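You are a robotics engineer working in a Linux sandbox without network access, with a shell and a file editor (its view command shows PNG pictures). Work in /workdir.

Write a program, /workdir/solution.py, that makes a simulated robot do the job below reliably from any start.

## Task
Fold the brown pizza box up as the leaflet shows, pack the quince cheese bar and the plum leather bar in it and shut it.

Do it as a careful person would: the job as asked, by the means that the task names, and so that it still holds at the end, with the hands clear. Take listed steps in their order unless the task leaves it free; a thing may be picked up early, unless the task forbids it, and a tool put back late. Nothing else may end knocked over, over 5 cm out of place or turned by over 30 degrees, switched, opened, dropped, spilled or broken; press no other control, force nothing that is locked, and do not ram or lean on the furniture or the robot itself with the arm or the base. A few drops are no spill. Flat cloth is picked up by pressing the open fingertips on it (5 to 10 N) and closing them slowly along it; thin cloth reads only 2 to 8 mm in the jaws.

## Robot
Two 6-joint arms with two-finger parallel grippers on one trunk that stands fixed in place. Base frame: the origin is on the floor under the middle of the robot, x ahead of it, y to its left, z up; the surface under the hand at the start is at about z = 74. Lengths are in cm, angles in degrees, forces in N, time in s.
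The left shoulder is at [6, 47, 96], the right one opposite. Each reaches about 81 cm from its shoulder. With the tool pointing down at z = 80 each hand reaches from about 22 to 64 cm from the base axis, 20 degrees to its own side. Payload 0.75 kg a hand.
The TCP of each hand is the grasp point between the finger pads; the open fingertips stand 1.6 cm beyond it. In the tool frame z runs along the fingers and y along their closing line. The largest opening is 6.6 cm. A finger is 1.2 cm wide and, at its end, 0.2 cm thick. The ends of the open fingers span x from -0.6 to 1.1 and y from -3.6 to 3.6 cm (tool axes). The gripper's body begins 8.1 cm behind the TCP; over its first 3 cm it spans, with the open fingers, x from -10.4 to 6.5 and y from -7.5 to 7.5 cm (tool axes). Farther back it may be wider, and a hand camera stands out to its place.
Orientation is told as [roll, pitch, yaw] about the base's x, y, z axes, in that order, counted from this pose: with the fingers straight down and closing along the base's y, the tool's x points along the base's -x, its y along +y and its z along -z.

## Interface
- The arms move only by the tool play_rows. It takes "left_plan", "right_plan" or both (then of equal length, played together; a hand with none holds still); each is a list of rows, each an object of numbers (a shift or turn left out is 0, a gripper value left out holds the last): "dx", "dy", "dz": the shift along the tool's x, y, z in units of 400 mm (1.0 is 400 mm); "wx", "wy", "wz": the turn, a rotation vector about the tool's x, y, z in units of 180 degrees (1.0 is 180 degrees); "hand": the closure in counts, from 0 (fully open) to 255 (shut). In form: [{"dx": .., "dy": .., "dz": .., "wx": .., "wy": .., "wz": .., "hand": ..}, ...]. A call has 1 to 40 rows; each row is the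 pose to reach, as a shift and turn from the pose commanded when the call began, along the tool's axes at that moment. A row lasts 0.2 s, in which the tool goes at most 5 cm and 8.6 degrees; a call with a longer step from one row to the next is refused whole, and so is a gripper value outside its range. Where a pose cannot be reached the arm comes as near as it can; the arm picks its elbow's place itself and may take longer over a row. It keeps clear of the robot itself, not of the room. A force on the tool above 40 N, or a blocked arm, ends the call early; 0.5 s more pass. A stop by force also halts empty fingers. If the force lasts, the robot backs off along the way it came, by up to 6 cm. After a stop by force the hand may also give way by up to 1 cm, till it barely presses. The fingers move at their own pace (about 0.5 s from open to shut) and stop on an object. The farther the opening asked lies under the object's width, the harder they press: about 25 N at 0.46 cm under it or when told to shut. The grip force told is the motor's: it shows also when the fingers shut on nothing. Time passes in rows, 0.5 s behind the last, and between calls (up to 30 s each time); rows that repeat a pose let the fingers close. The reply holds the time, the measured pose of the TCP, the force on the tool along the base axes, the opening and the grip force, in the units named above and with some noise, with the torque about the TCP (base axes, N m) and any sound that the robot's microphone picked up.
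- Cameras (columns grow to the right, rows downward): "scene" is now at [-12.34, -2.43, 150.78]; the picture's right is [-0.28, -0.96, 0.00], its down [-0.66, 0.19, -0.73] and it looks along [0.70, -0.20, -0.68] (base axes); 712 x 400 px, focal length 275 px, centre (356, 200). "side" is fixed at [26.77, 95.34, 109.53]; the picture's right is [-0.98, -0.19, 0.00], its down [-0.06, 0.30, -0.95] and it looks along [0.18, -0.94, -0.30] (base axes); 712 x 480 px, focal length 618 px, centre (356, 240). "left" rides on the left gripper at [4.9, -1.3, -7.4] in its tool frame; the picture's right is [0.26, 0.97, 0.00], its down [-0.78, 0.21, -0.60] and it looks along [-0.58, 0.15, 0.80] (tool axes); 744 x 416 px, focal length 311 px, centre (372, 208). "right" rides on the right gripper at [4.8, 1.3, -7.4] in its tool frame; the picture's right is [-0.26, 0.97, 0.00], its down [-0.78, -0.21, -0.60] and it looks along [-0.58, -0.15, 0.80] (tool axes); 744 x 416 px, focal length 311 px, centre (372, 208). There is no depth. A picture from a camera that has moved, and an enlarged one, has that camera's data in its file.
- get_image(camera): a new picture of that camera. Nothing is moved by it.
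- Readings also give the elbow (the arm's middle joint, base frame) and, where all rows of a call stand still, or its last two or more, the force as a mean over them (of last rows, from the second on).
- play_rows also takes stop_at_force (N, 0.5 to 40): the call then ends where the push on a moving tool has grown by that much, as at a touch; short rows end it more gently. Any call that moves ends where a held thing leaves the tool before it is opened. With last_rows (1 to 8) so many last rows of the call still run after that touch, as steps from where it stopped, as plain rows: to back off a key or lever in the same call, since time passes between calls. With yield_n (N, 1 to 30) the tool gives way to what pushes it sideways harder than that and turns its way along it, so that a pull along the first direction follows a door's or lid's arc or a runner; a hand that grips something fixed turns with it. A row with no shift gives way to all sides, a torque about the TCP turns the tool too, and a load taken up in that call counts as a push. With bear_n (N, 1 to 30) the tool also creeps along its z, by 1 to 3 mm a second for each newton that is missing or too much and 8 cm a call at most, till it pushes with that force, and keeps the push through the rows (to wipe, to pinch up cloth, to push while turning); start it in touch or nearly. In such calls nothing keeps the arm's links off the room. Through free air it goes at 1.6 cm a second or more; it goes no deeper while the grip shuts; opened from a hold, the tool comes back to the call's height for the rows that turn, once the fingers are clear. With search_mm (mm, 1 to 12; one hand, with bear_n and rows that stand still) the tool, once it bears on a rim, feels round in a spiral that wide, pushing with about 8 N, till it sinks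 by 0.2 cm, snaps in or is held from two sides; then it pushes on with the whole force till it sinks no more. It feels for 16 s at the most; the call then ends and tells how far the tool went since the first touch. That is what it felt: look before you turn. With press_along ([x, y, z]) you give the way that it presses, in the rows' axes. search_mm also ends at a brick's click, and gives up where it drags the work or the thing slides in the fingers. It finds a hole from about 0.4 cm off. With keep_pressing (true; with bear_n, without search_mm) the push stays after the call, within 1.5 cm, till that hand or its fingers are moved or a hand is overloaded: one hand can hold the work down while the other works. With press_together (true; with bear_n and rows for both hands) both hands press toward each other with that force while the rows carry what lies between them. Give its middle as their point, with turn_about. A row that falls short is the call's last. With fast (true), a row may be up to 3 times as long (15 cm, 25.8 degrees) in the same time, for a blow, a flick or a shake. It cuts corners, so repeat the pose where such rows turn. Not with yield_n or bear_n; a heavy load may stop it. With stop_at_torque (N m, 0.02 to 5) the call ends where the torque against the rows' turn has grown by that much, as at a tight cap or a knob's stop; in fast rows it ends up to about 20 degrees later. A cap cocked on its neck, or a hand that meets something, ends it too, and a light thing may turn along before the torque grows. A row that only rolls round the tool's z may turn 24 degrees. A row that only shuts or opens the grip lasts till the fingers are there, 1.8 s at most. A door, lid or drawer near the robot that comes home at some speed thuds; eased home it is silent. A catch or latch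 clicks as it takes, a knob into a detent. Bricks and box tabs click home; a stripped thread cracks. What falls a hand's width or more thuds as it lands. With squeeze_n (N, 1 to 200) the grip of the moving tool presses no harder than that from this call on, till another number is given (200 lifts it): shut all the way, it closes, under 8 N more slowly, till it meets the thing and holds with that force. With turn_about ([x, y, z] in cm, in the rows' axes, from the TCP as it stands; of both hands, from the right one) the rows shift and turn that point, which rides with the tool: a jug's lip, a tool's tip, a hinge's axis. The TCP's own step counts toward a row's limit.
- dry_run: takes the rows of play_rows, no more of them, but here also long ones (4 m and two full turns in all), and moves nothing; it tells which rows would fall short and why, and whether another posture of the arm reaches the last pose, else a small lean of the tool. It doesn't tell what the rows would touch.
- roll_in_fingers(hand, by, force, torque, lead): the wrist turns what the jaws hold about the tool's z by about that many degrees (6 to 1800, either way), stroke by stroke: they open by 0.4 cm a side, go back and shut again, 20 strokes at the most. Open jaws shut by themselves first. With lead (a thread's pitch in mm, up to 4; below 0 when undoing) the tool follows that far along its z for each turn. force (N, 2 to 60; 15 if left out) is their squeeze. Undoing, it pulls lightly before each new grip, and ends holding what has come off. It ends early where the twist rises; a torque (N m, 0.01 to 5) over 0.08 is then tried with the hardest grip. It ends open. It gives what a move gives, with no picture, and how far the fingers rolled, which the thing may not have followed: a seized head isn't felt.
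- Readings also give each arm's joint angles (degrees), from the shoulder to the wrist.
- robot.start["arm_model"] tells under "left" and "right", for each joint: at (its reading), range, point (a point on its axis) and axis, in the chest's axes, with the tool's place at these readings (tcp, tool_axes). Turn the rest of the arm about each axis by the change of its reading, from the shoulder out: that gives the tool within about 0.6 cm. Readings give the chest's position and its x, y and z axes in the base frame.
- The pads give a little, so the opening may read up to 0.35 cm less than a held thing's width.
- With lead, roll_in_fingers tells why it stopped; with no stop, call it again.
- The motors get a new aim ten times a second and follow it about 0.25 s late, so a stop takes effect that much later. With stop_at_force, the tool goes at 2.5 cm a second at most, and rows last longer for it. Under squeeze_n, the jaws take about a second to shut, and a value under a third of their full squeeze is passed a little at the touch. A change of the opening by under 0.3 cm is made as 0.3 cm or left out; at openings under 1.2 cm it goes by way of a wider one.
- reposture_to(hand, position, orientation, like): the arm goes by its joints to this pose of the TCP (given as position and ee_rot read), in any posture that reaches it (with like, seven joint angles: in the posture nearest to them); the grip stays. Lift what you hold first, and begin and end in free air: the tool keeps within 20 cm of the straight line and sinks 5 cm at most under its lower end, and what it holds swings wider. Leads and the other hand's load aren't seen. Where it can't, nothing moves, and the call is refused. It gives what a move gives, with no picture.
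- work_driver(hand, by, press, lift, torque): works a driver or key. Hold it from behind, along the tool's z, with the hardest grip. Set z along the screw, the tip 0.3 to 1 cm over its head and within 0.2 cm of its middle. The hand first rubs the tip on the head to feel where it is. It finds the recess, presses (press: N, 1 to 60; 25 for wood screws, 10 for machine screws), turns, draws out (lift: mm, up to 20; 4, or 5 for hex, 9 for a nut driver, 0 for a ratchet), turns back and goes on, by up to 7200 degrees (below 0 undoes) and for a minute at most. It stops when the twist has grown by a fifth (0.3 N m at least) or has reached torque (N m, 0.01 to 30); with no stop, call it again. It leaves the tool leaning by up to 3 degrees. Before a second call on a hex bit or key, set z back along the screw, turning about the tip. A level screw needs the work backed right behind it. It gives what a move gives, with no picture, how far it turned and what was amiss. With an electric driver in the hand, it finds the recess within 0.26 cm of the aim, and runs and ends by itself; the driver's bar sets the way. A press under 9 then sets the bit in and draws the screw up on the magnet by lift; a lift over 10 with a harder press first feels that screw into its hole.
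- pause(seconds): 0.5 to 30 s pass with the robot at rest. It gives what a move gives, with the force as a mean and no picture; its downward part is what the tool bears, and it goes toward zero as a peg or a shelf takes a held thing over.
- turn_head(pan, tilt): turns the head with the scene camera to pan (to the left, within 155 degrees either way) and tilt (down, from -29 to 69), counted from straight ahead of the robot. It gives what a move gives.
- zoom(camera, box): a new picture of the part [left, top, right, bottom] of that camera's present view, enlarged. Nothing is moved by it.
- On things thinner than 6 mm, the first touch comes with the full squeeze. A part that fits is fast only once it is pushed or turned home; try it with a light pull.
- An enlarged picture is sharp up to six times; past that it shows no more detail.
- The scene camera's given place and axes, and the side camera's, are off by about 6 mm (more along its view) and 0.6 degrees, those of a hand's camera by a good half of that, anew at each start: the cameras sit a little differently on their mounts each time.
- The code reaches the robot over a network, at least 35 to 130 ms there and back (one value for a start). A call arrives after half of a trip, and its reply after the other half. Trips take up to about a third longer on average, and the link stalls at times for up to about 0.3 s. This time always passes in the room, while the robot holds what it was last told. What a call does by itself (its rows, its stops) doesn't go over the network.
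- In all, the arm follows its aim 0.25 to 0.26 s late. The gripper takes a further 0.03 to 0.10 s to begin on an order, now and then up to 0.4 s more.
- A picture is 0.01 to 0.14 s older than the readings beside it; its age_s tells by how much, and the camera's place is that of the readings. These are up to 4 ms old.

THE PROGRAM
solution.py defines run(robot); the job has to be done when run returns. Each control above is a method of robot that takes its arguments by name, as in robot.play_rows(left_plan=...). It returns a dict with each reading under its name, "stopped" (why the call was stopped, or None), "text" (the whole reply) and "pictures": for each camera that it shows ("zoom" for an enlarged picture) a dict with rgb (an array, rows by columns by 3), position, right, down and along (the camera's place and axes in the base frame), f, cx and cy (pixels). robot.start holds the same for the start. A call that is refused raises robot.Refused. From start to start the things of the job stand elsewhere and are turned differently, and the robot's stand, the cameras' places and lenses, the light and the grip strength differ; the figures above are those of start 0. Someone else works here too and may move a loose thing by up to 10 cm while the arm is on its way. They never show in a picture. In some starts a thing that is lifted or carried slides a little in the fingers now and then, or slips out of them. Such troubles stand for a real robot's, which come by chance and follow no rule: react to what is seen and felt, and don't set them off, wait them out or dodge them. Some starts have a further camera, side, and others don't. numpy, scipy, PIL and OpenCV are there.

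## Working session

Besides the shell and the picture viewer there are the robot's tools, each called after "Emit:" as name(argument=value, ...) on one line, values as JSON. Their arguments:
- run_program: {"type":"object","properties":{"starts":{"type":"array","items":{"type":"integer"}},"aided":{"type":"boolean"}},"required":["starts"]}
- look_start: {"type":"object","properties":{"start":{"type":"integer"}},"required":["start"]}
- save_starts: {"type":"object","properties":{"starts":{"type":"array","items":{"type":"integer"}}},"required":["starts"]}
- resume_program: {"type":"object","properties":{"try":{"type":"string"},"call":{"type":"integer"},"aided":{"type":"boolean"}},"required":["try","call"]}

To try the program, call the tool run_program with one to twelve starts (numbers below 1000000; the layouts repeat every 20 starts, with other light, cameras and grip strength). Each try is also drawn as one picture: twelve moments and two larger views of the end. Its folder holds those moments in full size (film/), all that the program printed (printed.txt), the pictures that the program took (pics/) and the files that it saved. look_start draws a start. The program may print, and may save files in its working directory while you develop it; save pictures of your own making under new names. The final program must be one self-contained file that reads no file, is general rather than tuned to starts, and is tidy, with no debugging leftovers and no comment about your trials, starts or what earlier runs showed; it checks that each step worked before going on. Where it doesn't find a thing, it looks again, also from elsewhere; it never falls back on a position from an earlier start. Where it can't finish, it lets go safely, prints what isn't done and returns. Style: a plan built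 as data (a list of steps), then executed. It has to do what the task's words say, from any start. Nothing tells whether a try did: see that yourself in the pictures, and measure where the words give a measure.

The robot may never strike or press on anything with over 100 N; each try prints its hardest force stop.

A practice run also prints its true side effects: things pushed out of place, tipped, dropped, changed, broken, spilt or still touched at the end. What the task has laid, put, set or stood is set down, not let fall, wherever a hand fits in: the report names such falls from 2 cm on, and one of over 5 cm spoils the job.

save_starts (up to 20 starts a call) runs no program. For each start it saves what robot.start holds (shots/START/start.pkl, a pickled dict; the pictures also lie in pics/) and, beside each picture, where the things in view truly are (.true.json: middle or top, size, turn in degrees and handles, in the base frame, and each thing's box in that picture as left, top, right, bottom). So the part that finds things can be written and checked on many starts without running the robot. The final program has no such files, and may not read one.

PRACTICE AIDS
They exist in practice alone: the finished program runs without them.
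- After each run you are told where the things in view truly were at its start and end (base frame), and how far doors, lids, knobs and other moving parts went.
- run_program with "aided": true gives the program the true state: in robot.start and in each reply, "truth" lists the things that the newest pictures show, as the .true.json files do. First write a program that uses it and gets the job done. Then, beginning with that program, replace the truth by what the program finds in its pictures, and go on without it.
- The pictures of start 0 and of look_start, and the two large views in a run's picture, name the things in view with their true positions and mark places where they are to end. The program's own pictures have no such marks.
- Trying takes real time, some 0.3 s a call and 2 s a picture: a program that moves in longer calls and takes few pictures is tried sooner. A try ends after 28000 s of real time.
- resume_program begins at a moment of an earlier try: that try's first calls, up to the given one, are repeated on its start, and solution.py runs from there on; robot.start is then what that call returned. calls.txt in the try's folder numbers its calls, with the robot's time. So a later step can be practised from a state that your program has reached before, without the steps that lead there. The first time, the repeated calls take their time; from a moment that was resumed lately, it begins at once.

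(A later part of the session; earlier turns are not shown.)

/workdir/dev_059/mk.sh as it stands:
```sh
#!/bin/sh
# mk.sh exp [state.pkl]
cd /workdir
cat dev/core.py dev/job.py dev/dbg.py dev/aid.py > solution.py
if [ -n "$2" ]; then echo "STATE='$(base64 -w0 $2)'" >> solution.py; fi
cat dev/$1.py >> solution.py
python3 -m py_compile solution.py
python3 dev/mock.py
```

```bash
cd /workdir && sed -n 1230,1792p solution.py
```

```text
        """Slides the blank under both hands' fingertips."""
        h, start, force = self.hands, self.pose, 6.0
        target = start + (target - start) * min(1.0, 40 / (abs(target[2] - start[2]) + 1e-6))
        choices = {"left": [(0, 18), (4, 18), (0, 12), (4, 12), (4, 25), (-4, 12), (8, 12)],
                   "right": [(0, -12), (4, -12), (0, -17), (4, -17), (0, -6), (4, -6), (-4, -12), (-4, -17), (8, -6)]}
        if self.angles["front wall"] > 25:
            choices = {"left": [(0, 2), (0, 12)]}

        def ease(name, spot):
            pads = [self.pad(name, *spot, pose) for pose in (start, target)]
            return min(15, self.ease(name, [pads, [(tip + Z * 9, axes) for tip, axes in pads]]))

        spots = {name: max(spots, key=lambda spot: ease(name, spot)) for name, spots in choices.items()}
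        spots = {name: spot for name, spot in spots.items() if ease(name, spot) > 3}
        if not spots:
            raise Failed("the box is out of reach")
        ways = {name: [self.pad(name, *spot)] for name, spot in spots.items()}
        self.hold(force, **{name: way[0] for name, way in ways.items()})
        n = int(max(np.linalg.norm((target - start)[:2]), abs(target[2] - start[2]) / 3) / 0.7) + 1
        for t in np.arange(1, n + 1) / n:
            for name, way in ways.items():
                tip, axes = self.pad(name, *spots[name], start + (target - start) * t)
                way.append((tip, axes, OPEN, bearing(force) + np.r_[unit(tip - way[-1][0]) * force * 0.5, 0, 0, 0]))
        self.pose = target
        h.play({name: h.straight(name, way[1:] + way[-1:]) for name, way in ways.items()})
        self.lift(*spots)

    def on_front(self, width=0.0, lean_out=0.0, force=0.0, pitch=0.0, up=0.0):
        """The right hand's pose astride the rolled front wall, with the box pitched about its front edge."""
        swing, flip = rot(self.way(1, 0), pitch), np.sign(self.hands.goal("right")[1][:, 1] @ self.way(0, 1))
        tip = self.at(0, -END_AT, up) + swing @ self.way(0, 0.33, 2.2)
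        return tip, swing @ rot(self.way(1, 0), lean_out) @ tool(-Z, self.way(0, flip)), closure(width), bearing(force)

    def take_front(self):
        h, tip = self.hands, self.at(0, 0.33 - END_AT, 2.2)
        down, = self.approach("right", [[(tip + Z * up, tool(-Z, self.way(0, 1)), closure(3.5))] for up in (6, 0)], 0.15)
        h.move("right", *down, *[self.on_front()] * 4, pace=2, squeeze_n=200)
        if not 0.6 < h.opening("right") < 1.3:
            raise Failed("the front wall is not between the fingers")

    def leave_front(self, up=7.0):
        self.hands.move("right", *[self.on_front(3.0)] * 3, self.on_front(3.0, up=up))

    def shift(self, target):
        """Takes the box by its front wall and slides it."""
        self.take_front()
        start, way = self.pose, []
        n = int(max(np.linalg.norm((target - start)[:2]), abs(target[2] - start[2]) / 2.5) / 1.2) + 2
        for t in np.arange(n + 1) / n:
            self.pose = start + (target - start) * t
            way.append(self.on_front(pitch=3, up=0.5))
        self.hands.move("right", *way, *[self.on_front(force=3)] * 2, spin=2.5)
        self.leave_front()

    def bring(self, station):
        """Moves the box to a station unless it lies there; after a mishap, nearer to the station's middle."""
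        (target, leeway), share = STATIONS[station], 0.4 if self.troubled else 1.0
        self.troubled = False
        for _ in range(5):
            if (np.abs(self.pose - target) < leeway * share).all():
                return
            (self.shift if self.locked else self.drag)(target)
            self.park()
            self.look()
            share = 1.0
        raise Failed("the box does not follow the hands")

    # ------------------------------------------------------------ the sides and their ears
    def stroke(self, name, stages, squeeze):
        h = self.hands
        press, bite, fold, leave = self.approach(name, stages)
        h.move(name, *press, pace=0.3)
        h.move(name, *bite, squeeze_n=squeeze)
        h.move(name, *fold, spin=3)
        h.move(name, *leave, jolts=1)

    def prise(self, name, crease, inward, slant):
        h = self.hands
        for _ in range(3):
            tilt = (-1.5, -2.4, -0.7)[self.earlier((name, "prise")) % 3]
            press, bite, fold, leave = self.approach(name, prise_stages(crease, inward, slant, tilt))
            h.move(name, *press, pace=0.3)
            h.move(name, *bite, squeeze_n=20)
            if h.opening(name) > EAR_WIDE - 0.23:
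                try:
                    return h.move(name, *fold, spin=3, jolts=2)
                finally:
                    h.move(name, *leave, jolts=1)
            h.move(name, press[1], press[1], press[0])

    def crush(self, name, crease, inward, slant, start, goal):
        """Takes a side so far over that it springs back to upright."""
        h, flip = self.hands, np.eye(3)

        def pose(angle, force=0.0, up=0.0):
            tip, axes, *rest = cam_pose(crease, inward, slant, angle, force, up)
            return tip, axes @ flip, *rest

        def reached():
            tip, axes = h.tip(name)
            normal = unit(axes[:, 1] * np.sign(axes[:, 1] @ inward) + BACK * axes[:, 2])
            return min(range(100, 175), key=lambda a: abs((crease + edge_of(inward, a) - tip) @ normal - 0.16))

        over = [pose(start - 11)] + [pose(a, (a - start) / 12) for a in np.arange(start, 138, 4.0)]
        over, = self.approach(name, [[pose(start - 11, 0, 4)], over], 0.3)
        flip = pose(start - 11)[1].T @ over[0][1]
        h.move(name, *over, pace=1.0)
        with suppress(Failed):
            for go in range(3):
                extra = 0.0
                if go and reached() < goal:
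                    h.move(name, pose(122, 3), pose(136, 5), pace=1.0)
                while reached() < goal and extra < 22 and h.force(name) < 35.5:
                    extra += np.clip(min((36 - h.force(name)) / 4, (goal - reached()) / 2.2), 0.7, 3)
                    h.move(name, *[pose(min(goal + 1, 138 + extra), 6 + extra)] * 2)
        h.move(name, *[pose(a, (a - 85) / 20) for a in range(reached(), 84, -6)], pose(80), pose(80, 0, 4))

    def fold_side(self, sign):
        """One go at a side: the first lifts it off the table, the next ones bend it further and further over."""
        part, name = SIDES[sign] + "side", "left" if sign > 0 else "right"
        self.bring(part if self.angles[part] < STEEP else part + ", over")
        start, inward = self.angles[part], self.way(-sign, 0)
        if start < 12:
            self.expect({part: 25})
            self.hold(16, **{OTHER[name]: self.pad(OTHER[name], 3 * sign, -3, tilt=40)})
            self.prise(name, self.at(sign * SIDE_AT, sign * 10.6), inward, 14 if sign > 0 else 20)
            self.lift(OTHER[name])
        elif start < STEEP:
            # The head sees the far side face on from 30 to 50 degrees; a stroke bears too low a guess, but not too high a one.
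            least = start - 2 if sign < 0 or start > 52 else min(start, 35)
            anchor = min(JAWS - (WALL * cosd(least) + (0.15 - TAPER * WALL) * sind(least)) - 0.6, 5.2)
            start = min(start, least + 5)
            self.expect({part: start + 16})
            self.stroke(name, stroke_stages(self.at(sign * SIDE_AT, sign * 6.3), inward, 6 if sign > 0 else 20, WALL, start, 152, anchor, 52, 12), 6)
        else:
            self.expect({part: 87, **{SIDES[sign] + ear: -15 for ear in ENDS.values()}})
            self.steady(OTHER[name])
            self.crush(name, self.at(sign * SIDE_AT, sign * 4), inward, 10 if sign > 0 else 20, start, 150.5 + 1.5 * sign + min(self.earlier(part), 2))
            self.lift(OTHER[name])

    def stands(self, part):
        """A side has to be pushed over at least once; the more often it was, the less is asked of it."""
        return self.goes[part] > 0 and self.angles[part] >= SIDE_DONE[part] - 2 * (self.goes[part] - 1)

    def fold_ears(self, end):
        """One go at both ears of an end: the first turns them in, the next lays them flat against their sides."""
        h, name = self.hands, "left" if end > 0 else "right"
        self.bring("ears")
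        self.steady(OTHER[name])
        for sign in (-1, 1):
            part = SIDES[sign] + ENDS[end]
            start = self.angles[part]
            if start < 55:
                self.expect({part: 77})
                pinch, fold, leave = self.approach(name, twist_stages(self.at(sign * SIDE_AT, end * EAR_AT, 4.3), Z * sign * end, self.way(0, end), max(start, -12)), 0.2)
                h.move(name, *pinch, pace=2, squeeze_n=25)
                h.move(name, *fold)
                h.move(name, *leave, spin=7.5)
            elif start < EAR_DONE:
                self.expect({part: 93})
                push, shut, leave = self.approach(name, clamp_stages(self.at(sign * SIDE_AT, end * EAR_AT, 3.8), self.way(0, -end), self.way(-sign, 0)), 0.15)
                h.move(name, *push, pace=1.0, squeeze_n=15)
                h.move(name, *shut)
                h.move(name, *leave, pace=1.2)
        self.lift(OTHER[name])

    # ------------------------------------------------------------ the front wall
    def lift_inner_wall(self):
        """Bends the inner wall's end off the table, so that a fingertip gets under it later."""
        self.bring("walls")
        first, goal = (-2.6, -3.4, -1.8)[self.earlier("inner wall") % 3], 60 - 1.4 * max(0, self.angles["inner wall"])
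        self.expect({"inner wall": 14})
        self.stroke("right", stroke_stages(self.at(0, -END_AT - WALL - TOP), self.way(0, 1), 0, INNER, 0, goal, 0.3, 45, 13, first), 9)

    def roll_way(self):
        """Jaws that roll the front wall over: one fingertip pushes the inner wall round, the other backs the front wall."""
        upright = tool(-Z, self.way(0, 1))

        def pose(tip, tilt, width, push=(0, 0)):
            axes = rot(self.way(1, 0), tilt) @ upright
            lever, force = axes[:, 1] * width / 2, self.way(0, *push)
            return self.at(0, tip[0] - END_AT, tip[1] + CARD / 2) - lever, axes, closure(width), np.r_[force, np.cross(lever, force) / 100]

        def heading(angle):
            return vec(-cosd(angle), sind(angle))

        way = [pose(vec(-13.5, 0.3), 48, 0), pose(vec(-11.2, 0.4), 48, 0)]
        for t in np.arange(0.2, len(ROLL) - 0.99, 0.2):
            wall, top, inner, along, tilt, gap, forward, down = (np.interp(t, np.arange(len(ROLL)), column) for column in ROLL.T)
            slope = wall + top + inner
            tip = WALL * heading(wall) + TOP * heading(wall + top) + along * heading(slope) + CARD / 2 * heading(slope - 90)
            span = (tip[0] + CARD / 2 + gap) / cosd(tilt)
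            way.append(pose(tip, tilt, np.clip(span, 0, JAWS * np.clip(t - 2, 0, 1)), (forward, -down)))
        if self.angles["front wall"] > 25:
            way[:32] = [pose(vec(v, 8.4), 48, JAWS) for v in np.linspace(-9.0, 3.6, 14)] + [pose(vec(2.8, 7.6), 38, 4.4), way[31]]
        return way[:1], way[1:-15], way[-15:]

    def rock_wall(self, home):
        """Pinches the rolled wall and rocks the jaws: one way they lift the tabs over the base, the other way they drag them into the slots."""
        h = self.hands
        h.move("right", *[self.on_front(width, -4, up=-0.7) for width in (2.4, 1.8, 1.2, 0, 0, 0)], pace=0.5)
        for force in (10, 14, 20):
            h.move("right", *[self.on_front(0, lean_out, up=-0.7) for lean_out in (8, 8, 3)], spin=2)
            for lean_out in (-3, -9):
                if not home():
                    h.move("right", *[self.on_front(0, lean_out, force * (h.opening("right") < 1.15), up=-0.7)] * 2, spin=2)
            if home():
                break
        h.move("right", self.on_front(0, 0, 4 * home(), up=-0.7), spin=2)

    def press_ridge(self):
        """The right hand slides the box to where both hands fit and keeps the rolled wall shut; the left fingertips press on its top."""
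        self.pose = np.r_[RIDGE_AT, self.pose[1:]]
        h, (middle, upright, *_) = self.hands, self.on_front(up=-0.5)
        slanted = tool(self.way(0.33, -0.21, -1), self.way(1, 0))

        def leaning(width):
            return middle, rot(self.way(0, 1), 14) @ upright, closure(width)

        def pose(force, back=0.0, aside=0.0):
            return self.at(-6.6, 0.55 - END_AT + aside, 6.5 - force / 60) - slanted[:, 2] * back, slanted, SHUT, bearing(force)

        h.move("right", self.on_front(up=-0.5), *[self.on_front(1.8, up=-0.5)] * 3, leaning(1.8), *[leaning(0.95)] * 4, pace=1)
        away, above, press = self.either("left", [[pose(0, 3, 14)], [pose(0, 3), pose(0, 1.3)], [pose(force) for force in range(0, 41, 4)]])
        self.travel(left=away[0])
        h.move("left", *above, pace=2)
        h.settle("left")
        with suppress(Failed):
            for step in press:
                if h.force("left") < 33:
                    h.move("left", step, step, pace=0.5)
        h.move("left", press[0], *above[::-1], *away, pace=2)
        self.park("left")
        h.move("right", *[leaning(1.8)] * 3, self.on_front(1.8, up=-0.7), pace=1)

    def fold_front(self):
        """Rolls the front wall over the ears; it is locked once both tabs are heard to click."""
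        h, clicks = self.hands, self.hands.clicks

        def home():
            return h.clicks - clicks >= 2

        self.bring("ears")
        self.hold(15, left=self.pad("left", 0, 2))
        rise, tuck = self.approach("right", self.roll_way(), 0.15)
        self.expect({"front wall": 50, "wall top": 40, "inner wall": 30})
        h.move("right", *rise, pace=1.2, spin=3, squeeze_n=200)
        self.lift("left")
        self.park("left")
        h.move("right", *tuck, pace=1.2, spin=3)
        try:
            self.rock_wall(home)
            if not home():
                self.press_ridge()
            if not home():
                self.rock_wall(home)
        finally:
            self.locked = home()
            if self.locked:
                self.expect({"front wall": 90, "wall top": 80, "inner wall": 101})
        self.leave_front()

    # ------------------------------------------------------------ the back wall and the lid's rim
    def raise_back(self):
        """Lifts the lid by its flap till the back wall stands, and lays it back, where it stays a little off the table."""
        h = self.hands

        def pose(slope, back=0.0, width=0.0):
            along = self.way(0, cosd(max(slope, 35)), sind(max(slope, 35)))
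            tip = self.at(0, END_AT + 22.1 * cosd(slope), 22.1 * sind(slope) + CARD / 2) + along * (2.3 + back)
            return tip, tool(-along, np.cross(self.way(1, 0), along)), closure(width)

        self.bring("walls")
        self.take_front()
        h.move("right", *[self.on_front(pitch=max(0.0, 12 - 0.55 * self.angles["back wall"]))] * 2, spin=4)
        self.expect({"back wall": 10, "lid": 0, "lid flap": 8})
        take, up, down, leave = self.approach("left", [
< truncated lines 278-299 >
...osd(angle + 9) - out * sind(angle + 9))
            tip = crease + radius * (out * cosd(angle) + Z * sind(angle)) + self.way(0, back, up)
            return tip - lever, axes, closure(width), np.r_[push, np.cross(lever, push) / 100]

        wide, goal = JAWS * abs(sign), min(172, (167 if sign else 138) + 5 * (self.angles[part] > 45))
        self.take_front()
        h.move("right", self.on_front(pitch=max(0.0, (14 - self.angles["back wall"]) * 0.55)), spin=2)
        self.expect({part: 92 if sign else 74})
        self.travel(clear=12, left=pose(15, back=6, width=wide))
        h.settle("left", within=0.15, rounds=2)
        h.move("left", pose(15, width=wide), pace=1.5, squeeze_n=8)
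        h.move("right", self.on_front(), spin=2)
        self.leave_front()
        pin = [(self.at(-1.3 * sign, END_AT + 13 * cosd(slope), 0.5 + 13 * sind(slope)), lean(self.pose[2] + 90, 28), closure(5))
               for slope in (25, 12, 0)]
        self.travel(clear=12, right=pin[0])
        h.move("right", *pin[1:], pin[2] + (bearing(18),), pace=0.8)
        h.move("left", *[pose(a, 2.5, width=wide) for a in range(17, 81, 7)],
               *[pose(a, 3.0, width=wide * max(0, (104 - a) / 24)) for a in range(80, 129, 6)])
        with suppress(Failed):
            h.settle("left", within=0.4, rounds=2)
            h.move("left", *[pose(a, 3.0 + max(0, a - 150) / 6) for a in np.r_[128:goal:6, goal, goal]])
            if h.force("left") < 18:
                h.settle("left", within=0.5, rounds=1)
        h.arms["left"].trim = np.zeros(6)
        h.move("left", *[pose(a, (a - 60) / 30) for a in np.r_[goal:59:-12]], pose(60, 0, 5, 2), pose(60, 0, 7, 8))
        h.move("right", *pin[::-1], pace=1.5)
        self.goes[part] += 1

    def wing_folded(self, part):
        """From 55 degrees on the head sees a wing against the lid and may miss its edge; then it is folded over three times."""
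        return self.angles[part] >= (84 if self.goes[part] < 3 else 55)

    # ------------------------------------------------------------ the bars
    def carry_way(self, source, target, clear, wanted=15):
        """The first of the right hand's ways to take a bar from one place to another that is easy enough, else the easiest; and its ease."""
        on_card, best = drawn(panel_outlines(self.pose, self.angles)), (None, -999)
        cants, tilts = ((0, 12, -12), (0, 12, 24, 36)) if clear < WALL else ((0,), (0, 12, 24))
        for cant, tilt, a, b in product(cants, tilts, (0, 180), (0, 180)):
            ends = [np.r_[place[:2], place[2] + turned, CARD * on_map(on_card, place[None])[0]] for place, turned in ((source, a), (target, b))]
            way = self.either("right", carry_stages(*ends, tilt, cant, clear))
            best = max(best, (way, self.ease("right", way)), key=lambda choice: choice[1])
            if best[1] > wanted:
                break
        return best

    def holds_bar(self):
        return abs(self.hands.opening("right") - BAR_WIDE) < 0.4

    def carry(self, name, target, clear):
        """Takes a bar to a place; from above it, the hand's camera first checks that it is still where it was seen."""
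        h, wanted = self.hands, 15 + 6 * self.earlier((name, "grip"))
        for _ in range(3):
            (above, *_), _ = self.carry_way(self.bar(name), target, clear, wanted)
            self.travel(right=above[1])
            h.settle("right", within=0.15)
            place, score = search_bar(h.picture("right"), name, self.bar(name), 11, 0.2)
            if score < 0.4:
                raise Failed(f"the {name} is not where it was")
            if np.linalg.norm((place - self.bar(name))[:2]) < 1.2 and abs(wrap(2 * (place - self.bar(name))[2])) < 20:
                break
            self.bars[name] = place
        self.confirm()
        (above, take, lift, across, lower, leave), _ = self.carry_way(self.bar(name), target, clear, wanted)
        h.move("right", above[1], *take, pace=1.2, squeeze_n=6)
        self.goes[name, "grip"] = 0
        for leg, pace in ((lift, 2.5), (across, 2.0), (lower, 1.0)):
            if not self.holds_bar():
                raise Failed(f"the {name} is not between the fingers")
            try:
                h.move("right", *leg, pace=pace)
            except Failed:
                if self.holds_bar() and leg is not lower:
                    h.move("right", *lift[::-1], take[-1], pace=1.5)
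                raise
        h.move("right", *leave, pace=1.5, jolts=1)

    def room_needed(self):
        """How far each cell of the map is from where the box will lie or slide."""
        poses = [self.pose + (STATIONS["walls"][0] - self.pose) * t for t in np.linspace(0, 1, 9)]
        swept = drawn([outline for pose in poses for outline in panel_outlines(pose, self.angles)])
        return np.minimum(distance_to(swept) - 3, distance_to(drawn([WORK_AREA] if self.locked else [WORK_AREA, ROLL_LANE])))

    def in_the_way(self):
        free = self.room_needed()
        return [name for name in BAR_HUES if free[drawn([oblong(self.bar(name), BAR_LONG, BAR_WIDE)])].min() <= 0]

    def is_clear(self):
        self.find_bars()
        return not self.in_the_way()

    def within_reach(self, place):
        return self.carry_way(place, STATIONS["lid"][0] + (2.8, 0, 90), OVER_WALL)[1] > 6

    def nudge(self, name, others):
        """Slides a bar that the jaws cannot take, under the fingertips, to where they can."""
        h, source = self.hands, self.bar(name)
        free = (distance_to(drawn(others + panel_outlines(self.pose, self.angles))) > 1) & (distance_to(~self.table) > 1)
        toward = unit(np.r_[HANDY - source[:2], 0])
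        for far, aside in product((6, 10, 14), (0, -35, 35, -70, 70)):
            slide = rot(Z, aside) @ toward * far
            if on_map(free, oblong(source + slide, BAR_LONG, BAR_WIDE)).all() and self.carry_way(source + slide, source + slide, OVER_BAR)[1] > 12:
                ways = [nudge_stages(source, slide, lean(azimuth, tilt)) for tilt in (15, 30, 45) for azimuth in range(0, 360, 20)]
                above, press, pull, leave = max(ways, key=lambda way: min(12, self.ease("right", way)))
                self.travel(right=above[0])
                h.settle("right")
                h.move("right", *press, pace=0.4)
                return h.move("right", *pull, *leave, pace=0.8)
        raise Failed(f"the {name} is out of reach")

    def set_aside(self, name):
        """Moves a bar to the nearest free place on the table from which it can be packed."""
        source, others = self.bar(name), [oblong(self.bar(other), BAR_LONG, BAR_WIDE) for other in BAR_HUES if other != name]
        if self.carry_way(source, source, OVER_BAR)[1] < 6:
            return self.nudge(name, others)
        free = (self.room_needed() > 0.5) & (distance_to(~self.table) > 2.5) & (distance_to(drawn(others)) > 3) & (self.room > 5)
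        places = [vec(*place) for place in product(range(30, 64, 2), range(-45, -8), (0, 90))]
        places = [place for place in places if on_map(free, np.r_[oblong(place, BAR_LONG, BAR_WIDE), oblong(place, 3, BAR_WIDE)]).all()]
        for place in sorted(places, key=lambda place: np.linalg.norm(place[:2] - source[:2]) + 0.3 * np.linalg.norm(place[:2] - (35, -35)))[:120:3]:
            if self.carry_way(place, place, OVER_BAR)[1] > 15 and self.within_reach(place) and self.carry_way(source, place, OVER_BAR)[1] > 5:
                return self.carry(name, place, OVER_BAR)
        raise Failed(f"there is no free place for the {name}")

    def clear_away(self):
        self.set_aside(max(self.in_the_way(), key=lambda name: self.bar(name)[0]))

    def pack(self, name):
        self.bring("lid")
        if self.within_reach(self.bar(name)):
            self.carry(name, np.r_[self.at(SEATS[name], 0.3)[:2], self.pose[2] + 90], OVER_WALL)
        else:
            self.set_aside(name)

    def packed(self, name):
        self.find_bars()
        origin, axes = frame(self.pose)
        return (np.abs((oblong(self.bar(name), BAR_LONG, BAR_WIDE) - origin[:2]) @ axes[:2, :2]) < (7.6, 7.6)).all()

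    # ------------------------------------------------------------ the lid
    def on_lid(self, wall, lid, far):
        """The left fingertips' pose against the lid's outer face, far from its crease."""
        tip = self.at(0, END_AT, CARD / 2) + WALL * self.heading(wall) + far * self.heading(wall + lid) + 0.5 * self.heading(wall + lid - 90)
        return tip, lean(self.pose[2] - 90, 45, 180), SHUT

    def on_flap(self, lid, flap, back=0.0):
        """The right fingertips' pose against the flap's outer face."""
        tip = self.at(0, END_AT, CARD / 2 + WALL) + 16.17 * self.heading(90 + lid) + 2.8 * self.heading(90 + lid + flap)
        return tip + 0.3 * self.heading(lid + flap) + self.way(0, -back, back / 3), lean(self.pose[2] + 90, 50), SHUT

    def heading(self, angle):
        return self.way(0, cosd(angle), sind(angle))

    def behind_lid(self, wall, lid, far):
        tip, axes, _ = self.on_lid(wall, lid, far)
        self.travel(clear=13, left=(tip + self.way(0, 6), axes, SHUT))

    def draw_back(self):
        self.hands.move("right", (self.at(0, -16, 9), lean(self.pose[2] + 90, 30), SHUT))

    def tip_flat_lid(self):
        """With the box held by its front wall, the left fingertips push the lid upright and then over the box."""
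        h = self.hands
        self.bring("lid")
        self.take_front()
        h.move("right", self.on_front(force=6))
        wall, lid = np.clip(self.angles["back wall"] - 5, 5, 45), max(0.0, self.angles["lid"])
        self.expect({"back wall": 50, "lid": 0})
        self.behind_lid(wall, lid, 14)
        h.move("left", *[self.on_lid(a, lid, 14) for a in np.arange(wall, 90, 4)], *[self.on_lid(90, lid + a, 14) for a in (0, 4, 8, 12)], pace=1.5)
        self.leave_front(4.6)
        self.draw_back()
        h.move("left", *[self.on_lid(90, a, 14 - a / 30) for a in np.r_[lid + 16:64:4, 64]], pace=1.5)

    def tip_bent_lid(self):
        """A lid that was bent before is pushed at its crease, so that its wings clear the ears; the right fingertips back the box."""
        h, lid = self.hands, self.angles["lid"]
        self.travel(right=(self.at(0, -END_AT - 3, 3), lean(self.pose[2] + 90, 50), SHUT))
        h.move("right", (self.at(0, -END_AT - 0.5, 3), None, SHUT), pace=1.0)
        self.expect({"back wall": 50, "lid": lid})
        self.behind_lid(40, lid, 1.5)
        h.move("left", *[self.on_lid(a, lid, 1.5) for a in range(40, 91, 5)], pace=1.0)
        h.move("left", *[self.on_lid(90, *place) for place in np.linspace((lid, 1.5), (64, 11.9), 12)])
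        self.draw_back()

    def tuck_flap(self, goal):
        """The right fingertips push the flap in while the left ones lower the lid; tells whether it stays down."""
        h = self.hands
        self.expect({"back wall": 90, "lid": 64})
        self.travel(right=self.on_flap(64, 30, 4))
        view = self.zoom_on_box()
        self.pose = fit_box(view, self.pose, self.angles, (12, 6, 3, 3), ("back wall", "lid", "lid flap"))[0]
        h.play({"left": h.straight("left", [self.on_lid(90, 64, 11.9)]), "right": h.straight("right", [self.on_flap(64, 30, 1)])})
        h.settle("left", "right", within=0.15, rounds=2)
        h.move("right", *[self.on_flap(64, flap) for flap in np.linspace(32, goal, 11)], pace=1.0)
        lids = range(66, 77, 2)
        h.play({"left": h.straight("left", [self.on_lid(90, lid, 11.9) for lid in lids]),
                "right": h.straight("right", [self.on_flap(lid, goal) for lid in lids])})
        h.move("right", self.on_flap(76, goal, 8), pace=1.0)
        h.move("left", *[self.on_lid(90, lid, 11.9) for lid in (*range(78, 95, 2), 94, 94)])
        h.move("left", *[self.on_lid(90, lid, 11.9) for lid in (90, 87, 84, 80, 64, 64, 64)], pace=1.0)
        self.angles = Evidence(self.zoom_on_box()).scan(self.pose, self.angles, {"lid": range(58, 95, 4)}, 0)
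        return self.angles["lid"] > 80

    def shut_lid(self):
        (self.tip_flat_lid if self.angles["lid"] < 25 else self.tip_bent_lid)()
        if any(self.tuck_flap(goal) for goal in (112, 117, 122)):
            self.expect({"lid flap": 90})


# ---------------------------------------------------------------- the plan
Step = namedtuple("Step", "what act done goes")
SIDE_DONE, EAR_DONE = {"far side": 87.5, "near side": 82}, 87


def folded(least, *parts):
    return lambda job: all(job.angles[part] >= least for part in parts)


CLEAR = Step("move the bars out of the way", Job.clear_away, Job.is_clear, 6)
PLAN = [
    Step("find the flat box", Job.find_box, lambda job: job.room is not None, 2),
    Step("measure the arms against it", Job.calibrate, lambda job: job.calibrated, 3),
    CLEAR,
    Step("fold the far side up", lambda job: job.fold_side(1), lambda job: job.stands("far side"), 16),
    Step("fold the near side up", lambda job: job.fold_side(-1), lambda job: job.stands("near side"), 16),
    Step("turn the back ears in", lambda job: job.fold_ears(1), folded(EAR_DONE, "far back ear", "near back ear"), 4),
    Step("lift the end of the inner wall", Job.lift_inner_wall, folded(8, "inner wall"), 7),
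    CLEAR,
    Step("turn the front ears in", lambda job: job.fold_ears(-1), folded(EAR_DONE, "far front ear", "near front ear"), 4),
    Step("roll the front wall over the ears and lock its tabs", Job.fold_front, lambda job: job.locked, 4),
    Step("fold the back wall up", Job.raise_back, lambda job: job.raised, 3),
    CLEAR,
    Step("fold the near wing", lambda job: job.fold_rim(-1), lambda job: job.wing_folded("near lid wing"), 5),
    Step("fold the far wing", lambda job: job.fold_rim(1), lambda job: job.wing_folded("far lid wing"), 5),
    Step("fold the flap", lambda job: job.fold_rim(0), folded(55, "lid flap"), 4),
    Step("pack the " + QUINCE, lambda job: job.pack(QUINCE), lambda job: job.packed(QUINCE), 5),
    Step("pack the " + PLUM, lambda job: job.pack(PLUM), lambda job: job.packed(PLUM), 5),
    Step("shut the lid", Job.shut_lid, folded(85, "back wall", "lid"), 4),
]


def carry_out(job, step):
    """Repeats a step, with a look after each go, till it is seen to be done; tells whether it is."""
    for go in range(step.goes + 1):
        try:
            if job.calibrated and (go or job.unsure):
                job.park()
                job.look()
            if step.done(job):
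                return True
            if go < step.goes:
                step.act(job)
        except (Failed, ValueError, job.hands.robot.Refused) as trouble:
            print(f"Could not {step.what} at this go: {trouble}")
            job.back_off()
    return False


def run(robot):
    job = Job(robot)
    for k, step in enumerate(PLAN):
        if not carry_out(job, step):
            print("Not done: " + "; ".join(later.what for later in PLAN[k:] if later is not CLEAR))
            return
    print("The box is folded, packed and shut.")
```

```bash
cd /workdir && ls runs/096_start99/pics | tail -50 | tr '\n' ' '; cat dev/mont.py; cat dev/o.sh; cat dev/mk.sh
```

```text
703_zoom.json 703_zoom.png 708_zoom.json 708_zoom.png 712_right.json 712_right.png 713_zoom.json 713_zoom.png 722_zoom.json 722_zoom.png 723_scene.json 723_scene.png 725_right.json 725_right.png 728_right.json 728_right.png 732_right.json 732_right.png 733_zoom.json 733_zoom.png 740_zoom.json 740_zoom.png 741_zoom.json 741_zoom.png 742_scene.json 742_scene.png 745_zoom.json 745_zoom.png 750_zoom.json 750_zoom.png 754_right.json 754_right.png 757_zoom.json 757_zoom.png 758_scene.json 758_scene.png 760_right.json 760_right.png 766_right.json 766_right.png 772_right.json 772_right.png 773_zoom.json 773_zoom.png 779_zoom.json 779_zoom.png 780_zoom.json 780_zoom.png 781_scene.json 781_scene.png import sys,glob
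from PIL import Image, ImageDraw
# usage: mont.py out cols width files...
out,cols,w=sys.argv[1],int(sys.argv[2]),int(sys.argv[3])
fs=sys.argv[4:]
ims=[Image.open(f).convert('RGB') for f in fs]
ims=[i.resize((w,int(i.size[1]*w/i.size[0])),Image.LANCZOS) for i in ims]
h=max(i.size[1] for i in ims)
im=Image.new('RGB',(w*cols,h*((len(ims)+cols-1)//cols)))
for k,(i,f) in enumerate(zip(ims,fs)):
    ImageDraw.Draw(i).text((3,3),f.split('/')[-1][:-4],fill=(255,255,0))
    im.paste(i,((k%cols)*w,(k//cols)*h))
im.save(out)
#!/bin/sh
# o.sh try from to : compact log
awk -v a=$2 -v b=$3 'match($0,/\[[0-9]+\]/){n=substr($0,RSTART+1,RLENGTH-2)+0} n>=a&&n<=b' /workdir/runs/$1/out.txt | grep -v '^    [lr] ' | sed -e 's/stopped in row/row/' -e 's/  */ /g' -e "${4:-}" | cut -c1-${W:-150}
#!/bin/sh
# mk.sh extra ["try:call try:call ..."] [python line]
cd /workdir
cat dev/core.py dev/see.py dev/job.py dev/dbg.py dev/$1.py > solution.py
if [ -n "$2" ]; then echo "STATES={}" >> solution.py
for s in $2; do d=runs/${s%:*}; n=${s#*:}; t=$(grep -m1 "^== \[$n\]" $d/out.txt | sed 's/.* t=\([0-9]*\).*/\1/')
echo "STATES[$t]='$(base64 -w0 $d/state_$n.pkl)'" >> solution.py; done; fi
if [ -n "$3" ]; then echo "$3" >> solution.py; fi
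python3 -m py_compile solution.py
```

```bash
cd /workdir && sed -n 1,30p solution.py && sed -n 195,350p solution.py && sed -n 625,710p solution.py
```

```text
"""Folds the brown pizza box up as its leaflet shows, packs the two bars in it and shuts it.

The head camera finds the flat blank and the bars, and the hands' cameras measure the arms' errors against the blank.
PLAN, at the end of the file, lists the steps in the leaflet's order. After each go at a step, a model of the box is
fitted to a new picture, and the step is repeated till it is seen to be done. Lengths are in cm, angles in degrees.
"""
import re
from collections import Counter, namedtuple
from contextlib import suppress
from itertools import product

import cv2
import numpy as np
from scipy.optimize import least_squares
from scipy.spatial.transform import Rotation

# ---------------------------------------------------------------- geometry
X, Y, Z = np.eye(3)
TABLE = 74.0
CARD = 0.3
DOWN = np.diag([-1.0, 1.0, -1.0])
TIP = np.array([0.4, 0.0, 1.6])
HALF_OPEN = 3.27


class Failed(Exception):
    """A step that could not be done."""


def vec(*a):
            last[name] = out[name][-1]
    return out


class Hands:
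    """Moves the fingertips through true poses: a way is a list of (tip, axes, closure), with a push if they bear on something."""

    def __init__(self, robot):
        self.robot, self.reply, self.clicks = robot, robot.start, 0
        self.arms = {name: Arm(name) for name in ("left", "right")}
        for name, arm in self.arms.items():
            self.resume(name)
            view, (tcp, axes) = robot.start["pictures"][name], self.read(name)
            arm.mount = arm.camera = placed(view, axes.T @ (view["position"] - tcp), axes.T @ axes_of(view))

    def call(self, control, **arguments):
        reply = getattr(self.robot, control)(**arguments)
        if "left_position" in reply:
            self.reply = reply
        self.clicks += reply["text"].count("click")
        return reply

    def read(self, name):
        axes = Rotation.from_euler("xyz", self.reply[name + "_ee_rot"], degrees=True).as_matrix() @ DOWN
        return vec(*self.reply[name + "_position"]), axes

    def opening(self, name):
        return self.reply[name + "_opening"]

    def force(self, name):
        return np.linalg.norm(self.reply[name + "_ft_force"])

    def motors(self, name):
        told = np.delete(self.reply[name + "_joint angles"], 2)
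        q = self.arms[name].inverse(*self.read(name), told)
        return told if q is None or np.abs(q - told).max() > 3 else q

    def tip(self, name):
        return self.arms[name].tip_of(self.motors(name))

    def goal(self, name):
        return self.arms[name].tip_of(self.arms[name].aim)

    def resume(self, name):
        self.arms[name].restart(self.read(name), self.motors(name))
        self.arms[name].lost = True

    def command(self, name, tcp, axes, like):
        """Commands a pose outright, whatever a stop has made of the last command."""
        angles = Rotation.from_matrix(axes @ DOWN.T).as_euler("xyz", degrees=True)
        reply = self.call("reposture_to", hand=name, position=tcp.tolist(), orientation=angles.tolist(),
                          like=np.insert(like, 2, 0).tolist())
        if reply["stopped"]:
            for other in self.arms:
                self.resume(other)
            raise Failed(reply["stopped"])
        self.arms[name].sent, self.arms[name].lost = (tcp, axes), False

    def bear_again(self, name):
        """A stop of one hand takes the command from the other, too: this puts it back, with its push."""
        arm = self.arms[name]
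        push = arm.push
        self.command(name, *arm.order(arm.aim, FREE), self.motors(name))
        if push.any():
            self.move(name, self.goal(name) + (None, push))

    def reposture(self, name, tip, axes):
        arm = self.arms[name]
        q = arm.motors_at(tip, axes)
        self.command(name, *arm.forward(q), q)
        arm.restart(arm.sent, self.motors(name))

    def straight(self, name, way, pace=3.5, spin=6.0):
        """Motor angles, row by row, for straight moves of the tip."""
        arm, (tip0, axes0), rows = self.arms[name], self.goal(name), []
        q, push0 = arm.aim, arm.push
        for tip, axes, closure, *push in way:
            axes, push = axes0 if axes is None else axes, push[0] if push else FREE
            swing = rotvec(axes0.T @ axes)
            n = int(np.ceil(max(1, np.linalg.norm(tip - tip0) / pace, np.linalg.norm(swing) / spin,
                                np.linalg.norm((push - push0)[:3]) / 4) - 1e-6))
            for t in np.arange(1, n + 1) / n:
                q = arm.motors_at(tip0 + (tip - tip0) * t, axes0 @ turn(swing * t), q)
                rows.append((q, closure, push0 + (push - push0) * t))
            tip0, axes0, push0 = tip, axes, push
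        return rows

    def curved(self, name, tip, axes, closure):
        """Motor angles, row by row, for a move by the joints through free air that sinks no lower than its ends."""
        arm, rows = self.arms[name], []
        q0, q1, floor = arm.aim, arm.motors_at(tip, axes), min(tip[2], self.goal(name)[0][2])
        arm.trim = np.zeros(6)
        poses = [arm.forward(q0 + (q1 - q0) * t) for t in np.linspace(0, 1, 9)]
        n = int(np.ceil(8 * max(max(np.linalg.norm(b[0] - a[0]) / 3.4, np.linalg.norm(rotvec(a[1].T @ b[1])) / 6.5)
                                for a, b in zip(poses, poses[1:])) + 1e-6))
        for t in np.arange(1, n + 1) / n:
            q = q0 + (q1 - q0) * t
            tcp, turned = arm.forward(q)
            raised = arm.inverse(tcp + Z * max(0.0, floor - arm.tip_of(q)[0][2]), turned, q)
            rows.append((raised if margin(raised) > 1 else q, closure, FREE))
        return rows

    def play(self, rows, jolts=0, **options):
        """Plays rows of motor angles for one hand or both; goes on where card slips from the jaws, and after so many stops by force."""
        n = max(len(r) for r in rows.values())
        orders = {name: [self.arms[name].order(q, push) + (closure,) for q, closure, push in r + r[-1:] * (n - len(r))]
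                  for name, r in rows.items()}
        while orders[next(iter(rows))]:
            orders = in_steps({name: self.arms[name].sent for name in rows}, orders)
            plans = {name + "_plan": plan_rows(self.arms[name].sent, orders[name][:40]) for name in rows}
            reply = self.call("play_rows", **plans, **options)
            slipped = re.search(r"row (\d+).*(left the tool" + "|passed its limit" * (jolts > 0) + ")", reply["stopped"] or "")
            jolts -= "passed its limit" in (reply["stopped"] or "")
            if reply["stopped"]:
                for name in self.arms.keys() - rows.keys():
                    self.bear_again(name)
            if not slipped and (reply["stopped"] or "short by" in reply["text"]):
                for name in rows:
                    self.resume(name)
                raise Failed(reply["stopped"] or "a hand fell short of its place")
            for name in rows:
                done = int(slipped[1]) if slipped else 40
                self.arms[name].sent = orders[name][:done][-1][:2]
                if slipped:
                    self.command(name, *self.arms[name].sent, self.motors(name))
                orders[name] = orders[name][done:]

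    def move(self, name, *way, pace=3.5, spin=6.0, **options):
        self.play({name: self.straight(name, way, pace, spin)}, **options)

    def swing(self, **goals):
        self.play({name: self.curved(name, *goal) for name, goal in goals.items()})

    def settle(self, *names, within=0.08, rounds=4):
        """Nudges the joints of free hands till the readings agree with the aim."""
        for _ in range(rounds):
            rows = {}
            for name in names:
                arm = self.arms[name]
                if np.linalg.norm(self.tip(name)[0] - self.goal(name)[0]) > within:
                    miss = arm.aim - self.motors(name)
                    large = np.abs(miss) > vec(0.04, 0.04, 0.05, 0.15, 0.1, 0.4)
                    arm.trim = arm.trim + np.clip(miss, -1.5, 1.5) * large
                    arm.way = np.where(large, np.sign(miss), arm.way)
                    rows[name] = [(arm.aim, None, arm.push)]
            if not rows:
                return
            self.play(rows)

    def picture(self, camera):
        view = self.call("get_image", camera=camera)["pictures"][camera]
        return dict(self.arms[camera].view(self.motors(camera)), rgb=view["rgb"]) if camera in self.arms else view


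# ---------------------------------------------------------------- cameras
def project(view, points):
BAR_LONG, BAR_WIDE, BAR_HIGH = 9.5, 4.6, 1.7
QUINCE, PLUM = "quince cheese bar", "plum leather bar"
# The mix of red, green and blue in which each bar stands out, and the level that parts it from all else.
BAR_HUES = {QUINCE: (vec(0, 1, -1), 0.15), PLUM: (vec(0.5, -1, 0.5), 0.06)}
MAP_FROM, MAP_CELL, MAP_SIZE = vec(15, -60), 0.5, (130, 260)


def chroma(rgb):
    soft = cv2.GaussianBlur(rgb.astype(np.float32), (0, 0), 0.7)
    return soft / (soft.sum(2, keepdims=True) + 20)


def ground(corner, cell, size, high=0.0):
    """A grid of points on a level."""
    steps = [corner[k] + cell * np.arange(size[k]) for k in (0, 1)]
    return np.stack(np.meshgrid(*steps, [TABLE + high], indexing="ij"), -1)[:, :, 0]


def oblong(place, long, wide):
    return place[:2] + np.array([(1, 1), (-1, 1), (-1, -1), (1, -1)]) * (long / 2, wide / 2) @ rot(Z, place[2])[:2, :2].T


def drawn(outlines, corner=MAP_FROM, cell=MAP_CELL, size=MAP_SIZE):
    """The cells of a grid that lie in any of these outlines."""
    cells = np.zeros(size, np.uint8)
    for outline in outlines:
        cv2.fillPoly(cells, [np.round((outline[:, :2] - corner)[:, ::-1] / cell * 16).astype(np.int32)], 1, shift=4)
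    return cells > 0


def distance_to(cells):
    return cv2.distanceTransform((~cells).astype(np.uint8), cv2.DIST_L2, 5) * MAP_CELL


def on_map(values, points):
    i, j = np.clip(np.round((points[:, :2] - MAP_FROM) / MAP_CELL).astype(int), 0, np.subtract(MAP_SIZE, 1)).T
    return values[i, j]


def panel_outlines(pose, angles):
    return [origin + np.c_[corners, 0 * corners[:, 0]] @ axes.T
            for origin, axes, (*_, corners) in zip(*placements(pose, angles), PANELS.values())]


def map_table(view, known):
    """Which cells of the map are table, and how far each is from what stands on it; the known outlines count as table."""
    pixels, beside = project(view, ground(MAP_FROM, MAP_CELL, MAP_SIZE)), distance_to(drawn(known))
    blue, light = sample(chroma(view["rgb"]) @ (Z - X).astype(np.float32), pixels), sample(brightness(view["rgb"]), pixels)
    ring = (beside > 2) & (beside < 6)
    table = ((blue > np.median(blue[ring]) - 0.055) & (light > 0.55 * np.median(light[ring]))) | (beside < 2)
    table = cv2.morphologyEx(table.astype(np.uint8), cv2.MORPH_OPEN, np.ones((5, 5), np.uint8))
    table = cv2.morphologyEx(table, cv2.MORPH_CLOSE, np.ones((3, 3), np.uint8))
    hull = cv2.fillConvexPoly(np.zeros_like(table), cv2.convexHull(cv2.findNonZero(table)), 1)
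    standing = cv2.morphologyEx(hull - table, cv2.MORPH_OPEN, np.ones((13, 13), np.uint8)) > 0
    return table > 0, distance_to(standing) - distance_to(~standing)


def search_bar(view, name, middle, reach, cell):
    """The place (x, y, yaw) at which a bar's shape best covers its colour, and how well it does."""
    mix, level = BAR_HUES[name]
    half = int(7 / cell)
    size = 2 * (int(reach / cell) + half) + 1
    corner = middle[:2] - cell * (size // 2)
    grid = ground(corner, cell, (size, size), BAR_HIGH / 2)
    like = np.clip((sample(chroma(view["rgb"]), project(view, grid)) @ mix.astype(np.float32) - level) / 0.06 + 0.5, 0, 1) * in_view(view, grid)
    best = (-1.0, None)
    for yaw in range(-90, 90, 3):
        bar, label, around = (drawn([oblong(vec(0, 0, yaw), *sizes)], -cell * half, cell, (2 * half + 1,) * 2)
                              for sizes in ((BAR_LONG, BAR_WIDE), (4, BAR_WIDE + 3), (BAR_LONG + 3, BAR_WIDE + 3)))
        ends, rim = bar & ~label, around & ~bar
        shape = (ends + 0.3 * (bar & label) - rim) / ends.sum()
        score = cv2.matchTemplate(like.astype(np.float32), shape.astype(np.float32), cv2.TM_CCORR)
        score = cv2.GaussianBlur(score, (0, 0), 0.25 / cell)
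        i, j = np.unravel_index(score.argmax(), score.shape)
        if score[i, j] > best[0]:
            best = score[i, j], np.r_[grid[i + half, j + half, :2], yaw]
    return best[1], best[0]


# ---------------------------------------------------------------- the folds as a picture shows them
SLABS = [np.array([(u, v, z) for u, v in corners for z in (0, CARD)]) for *_, corners in PANELS.values()]
RANGES = {"side": (0, 100), "ear": (-45, 110), "wing": (0, 110), "flap": (0, 130), "wall": (0, 110), "top": (0, 110), "lid": (0, 100)}
CHAINS = (("front wall", "wall top", "inner wall"), ("back wall", "lid"))


def fluted_edges():
```

```bash
cd /workdir && python3 dev/mont.py tmp/m99.png 3 620 runs/096_start99/pics/{712_right,713_zoom,722_zoom,725_right,728_right,732_right,740_zoom,754_right,779_zoom}.png
```

```text
(no output)
```

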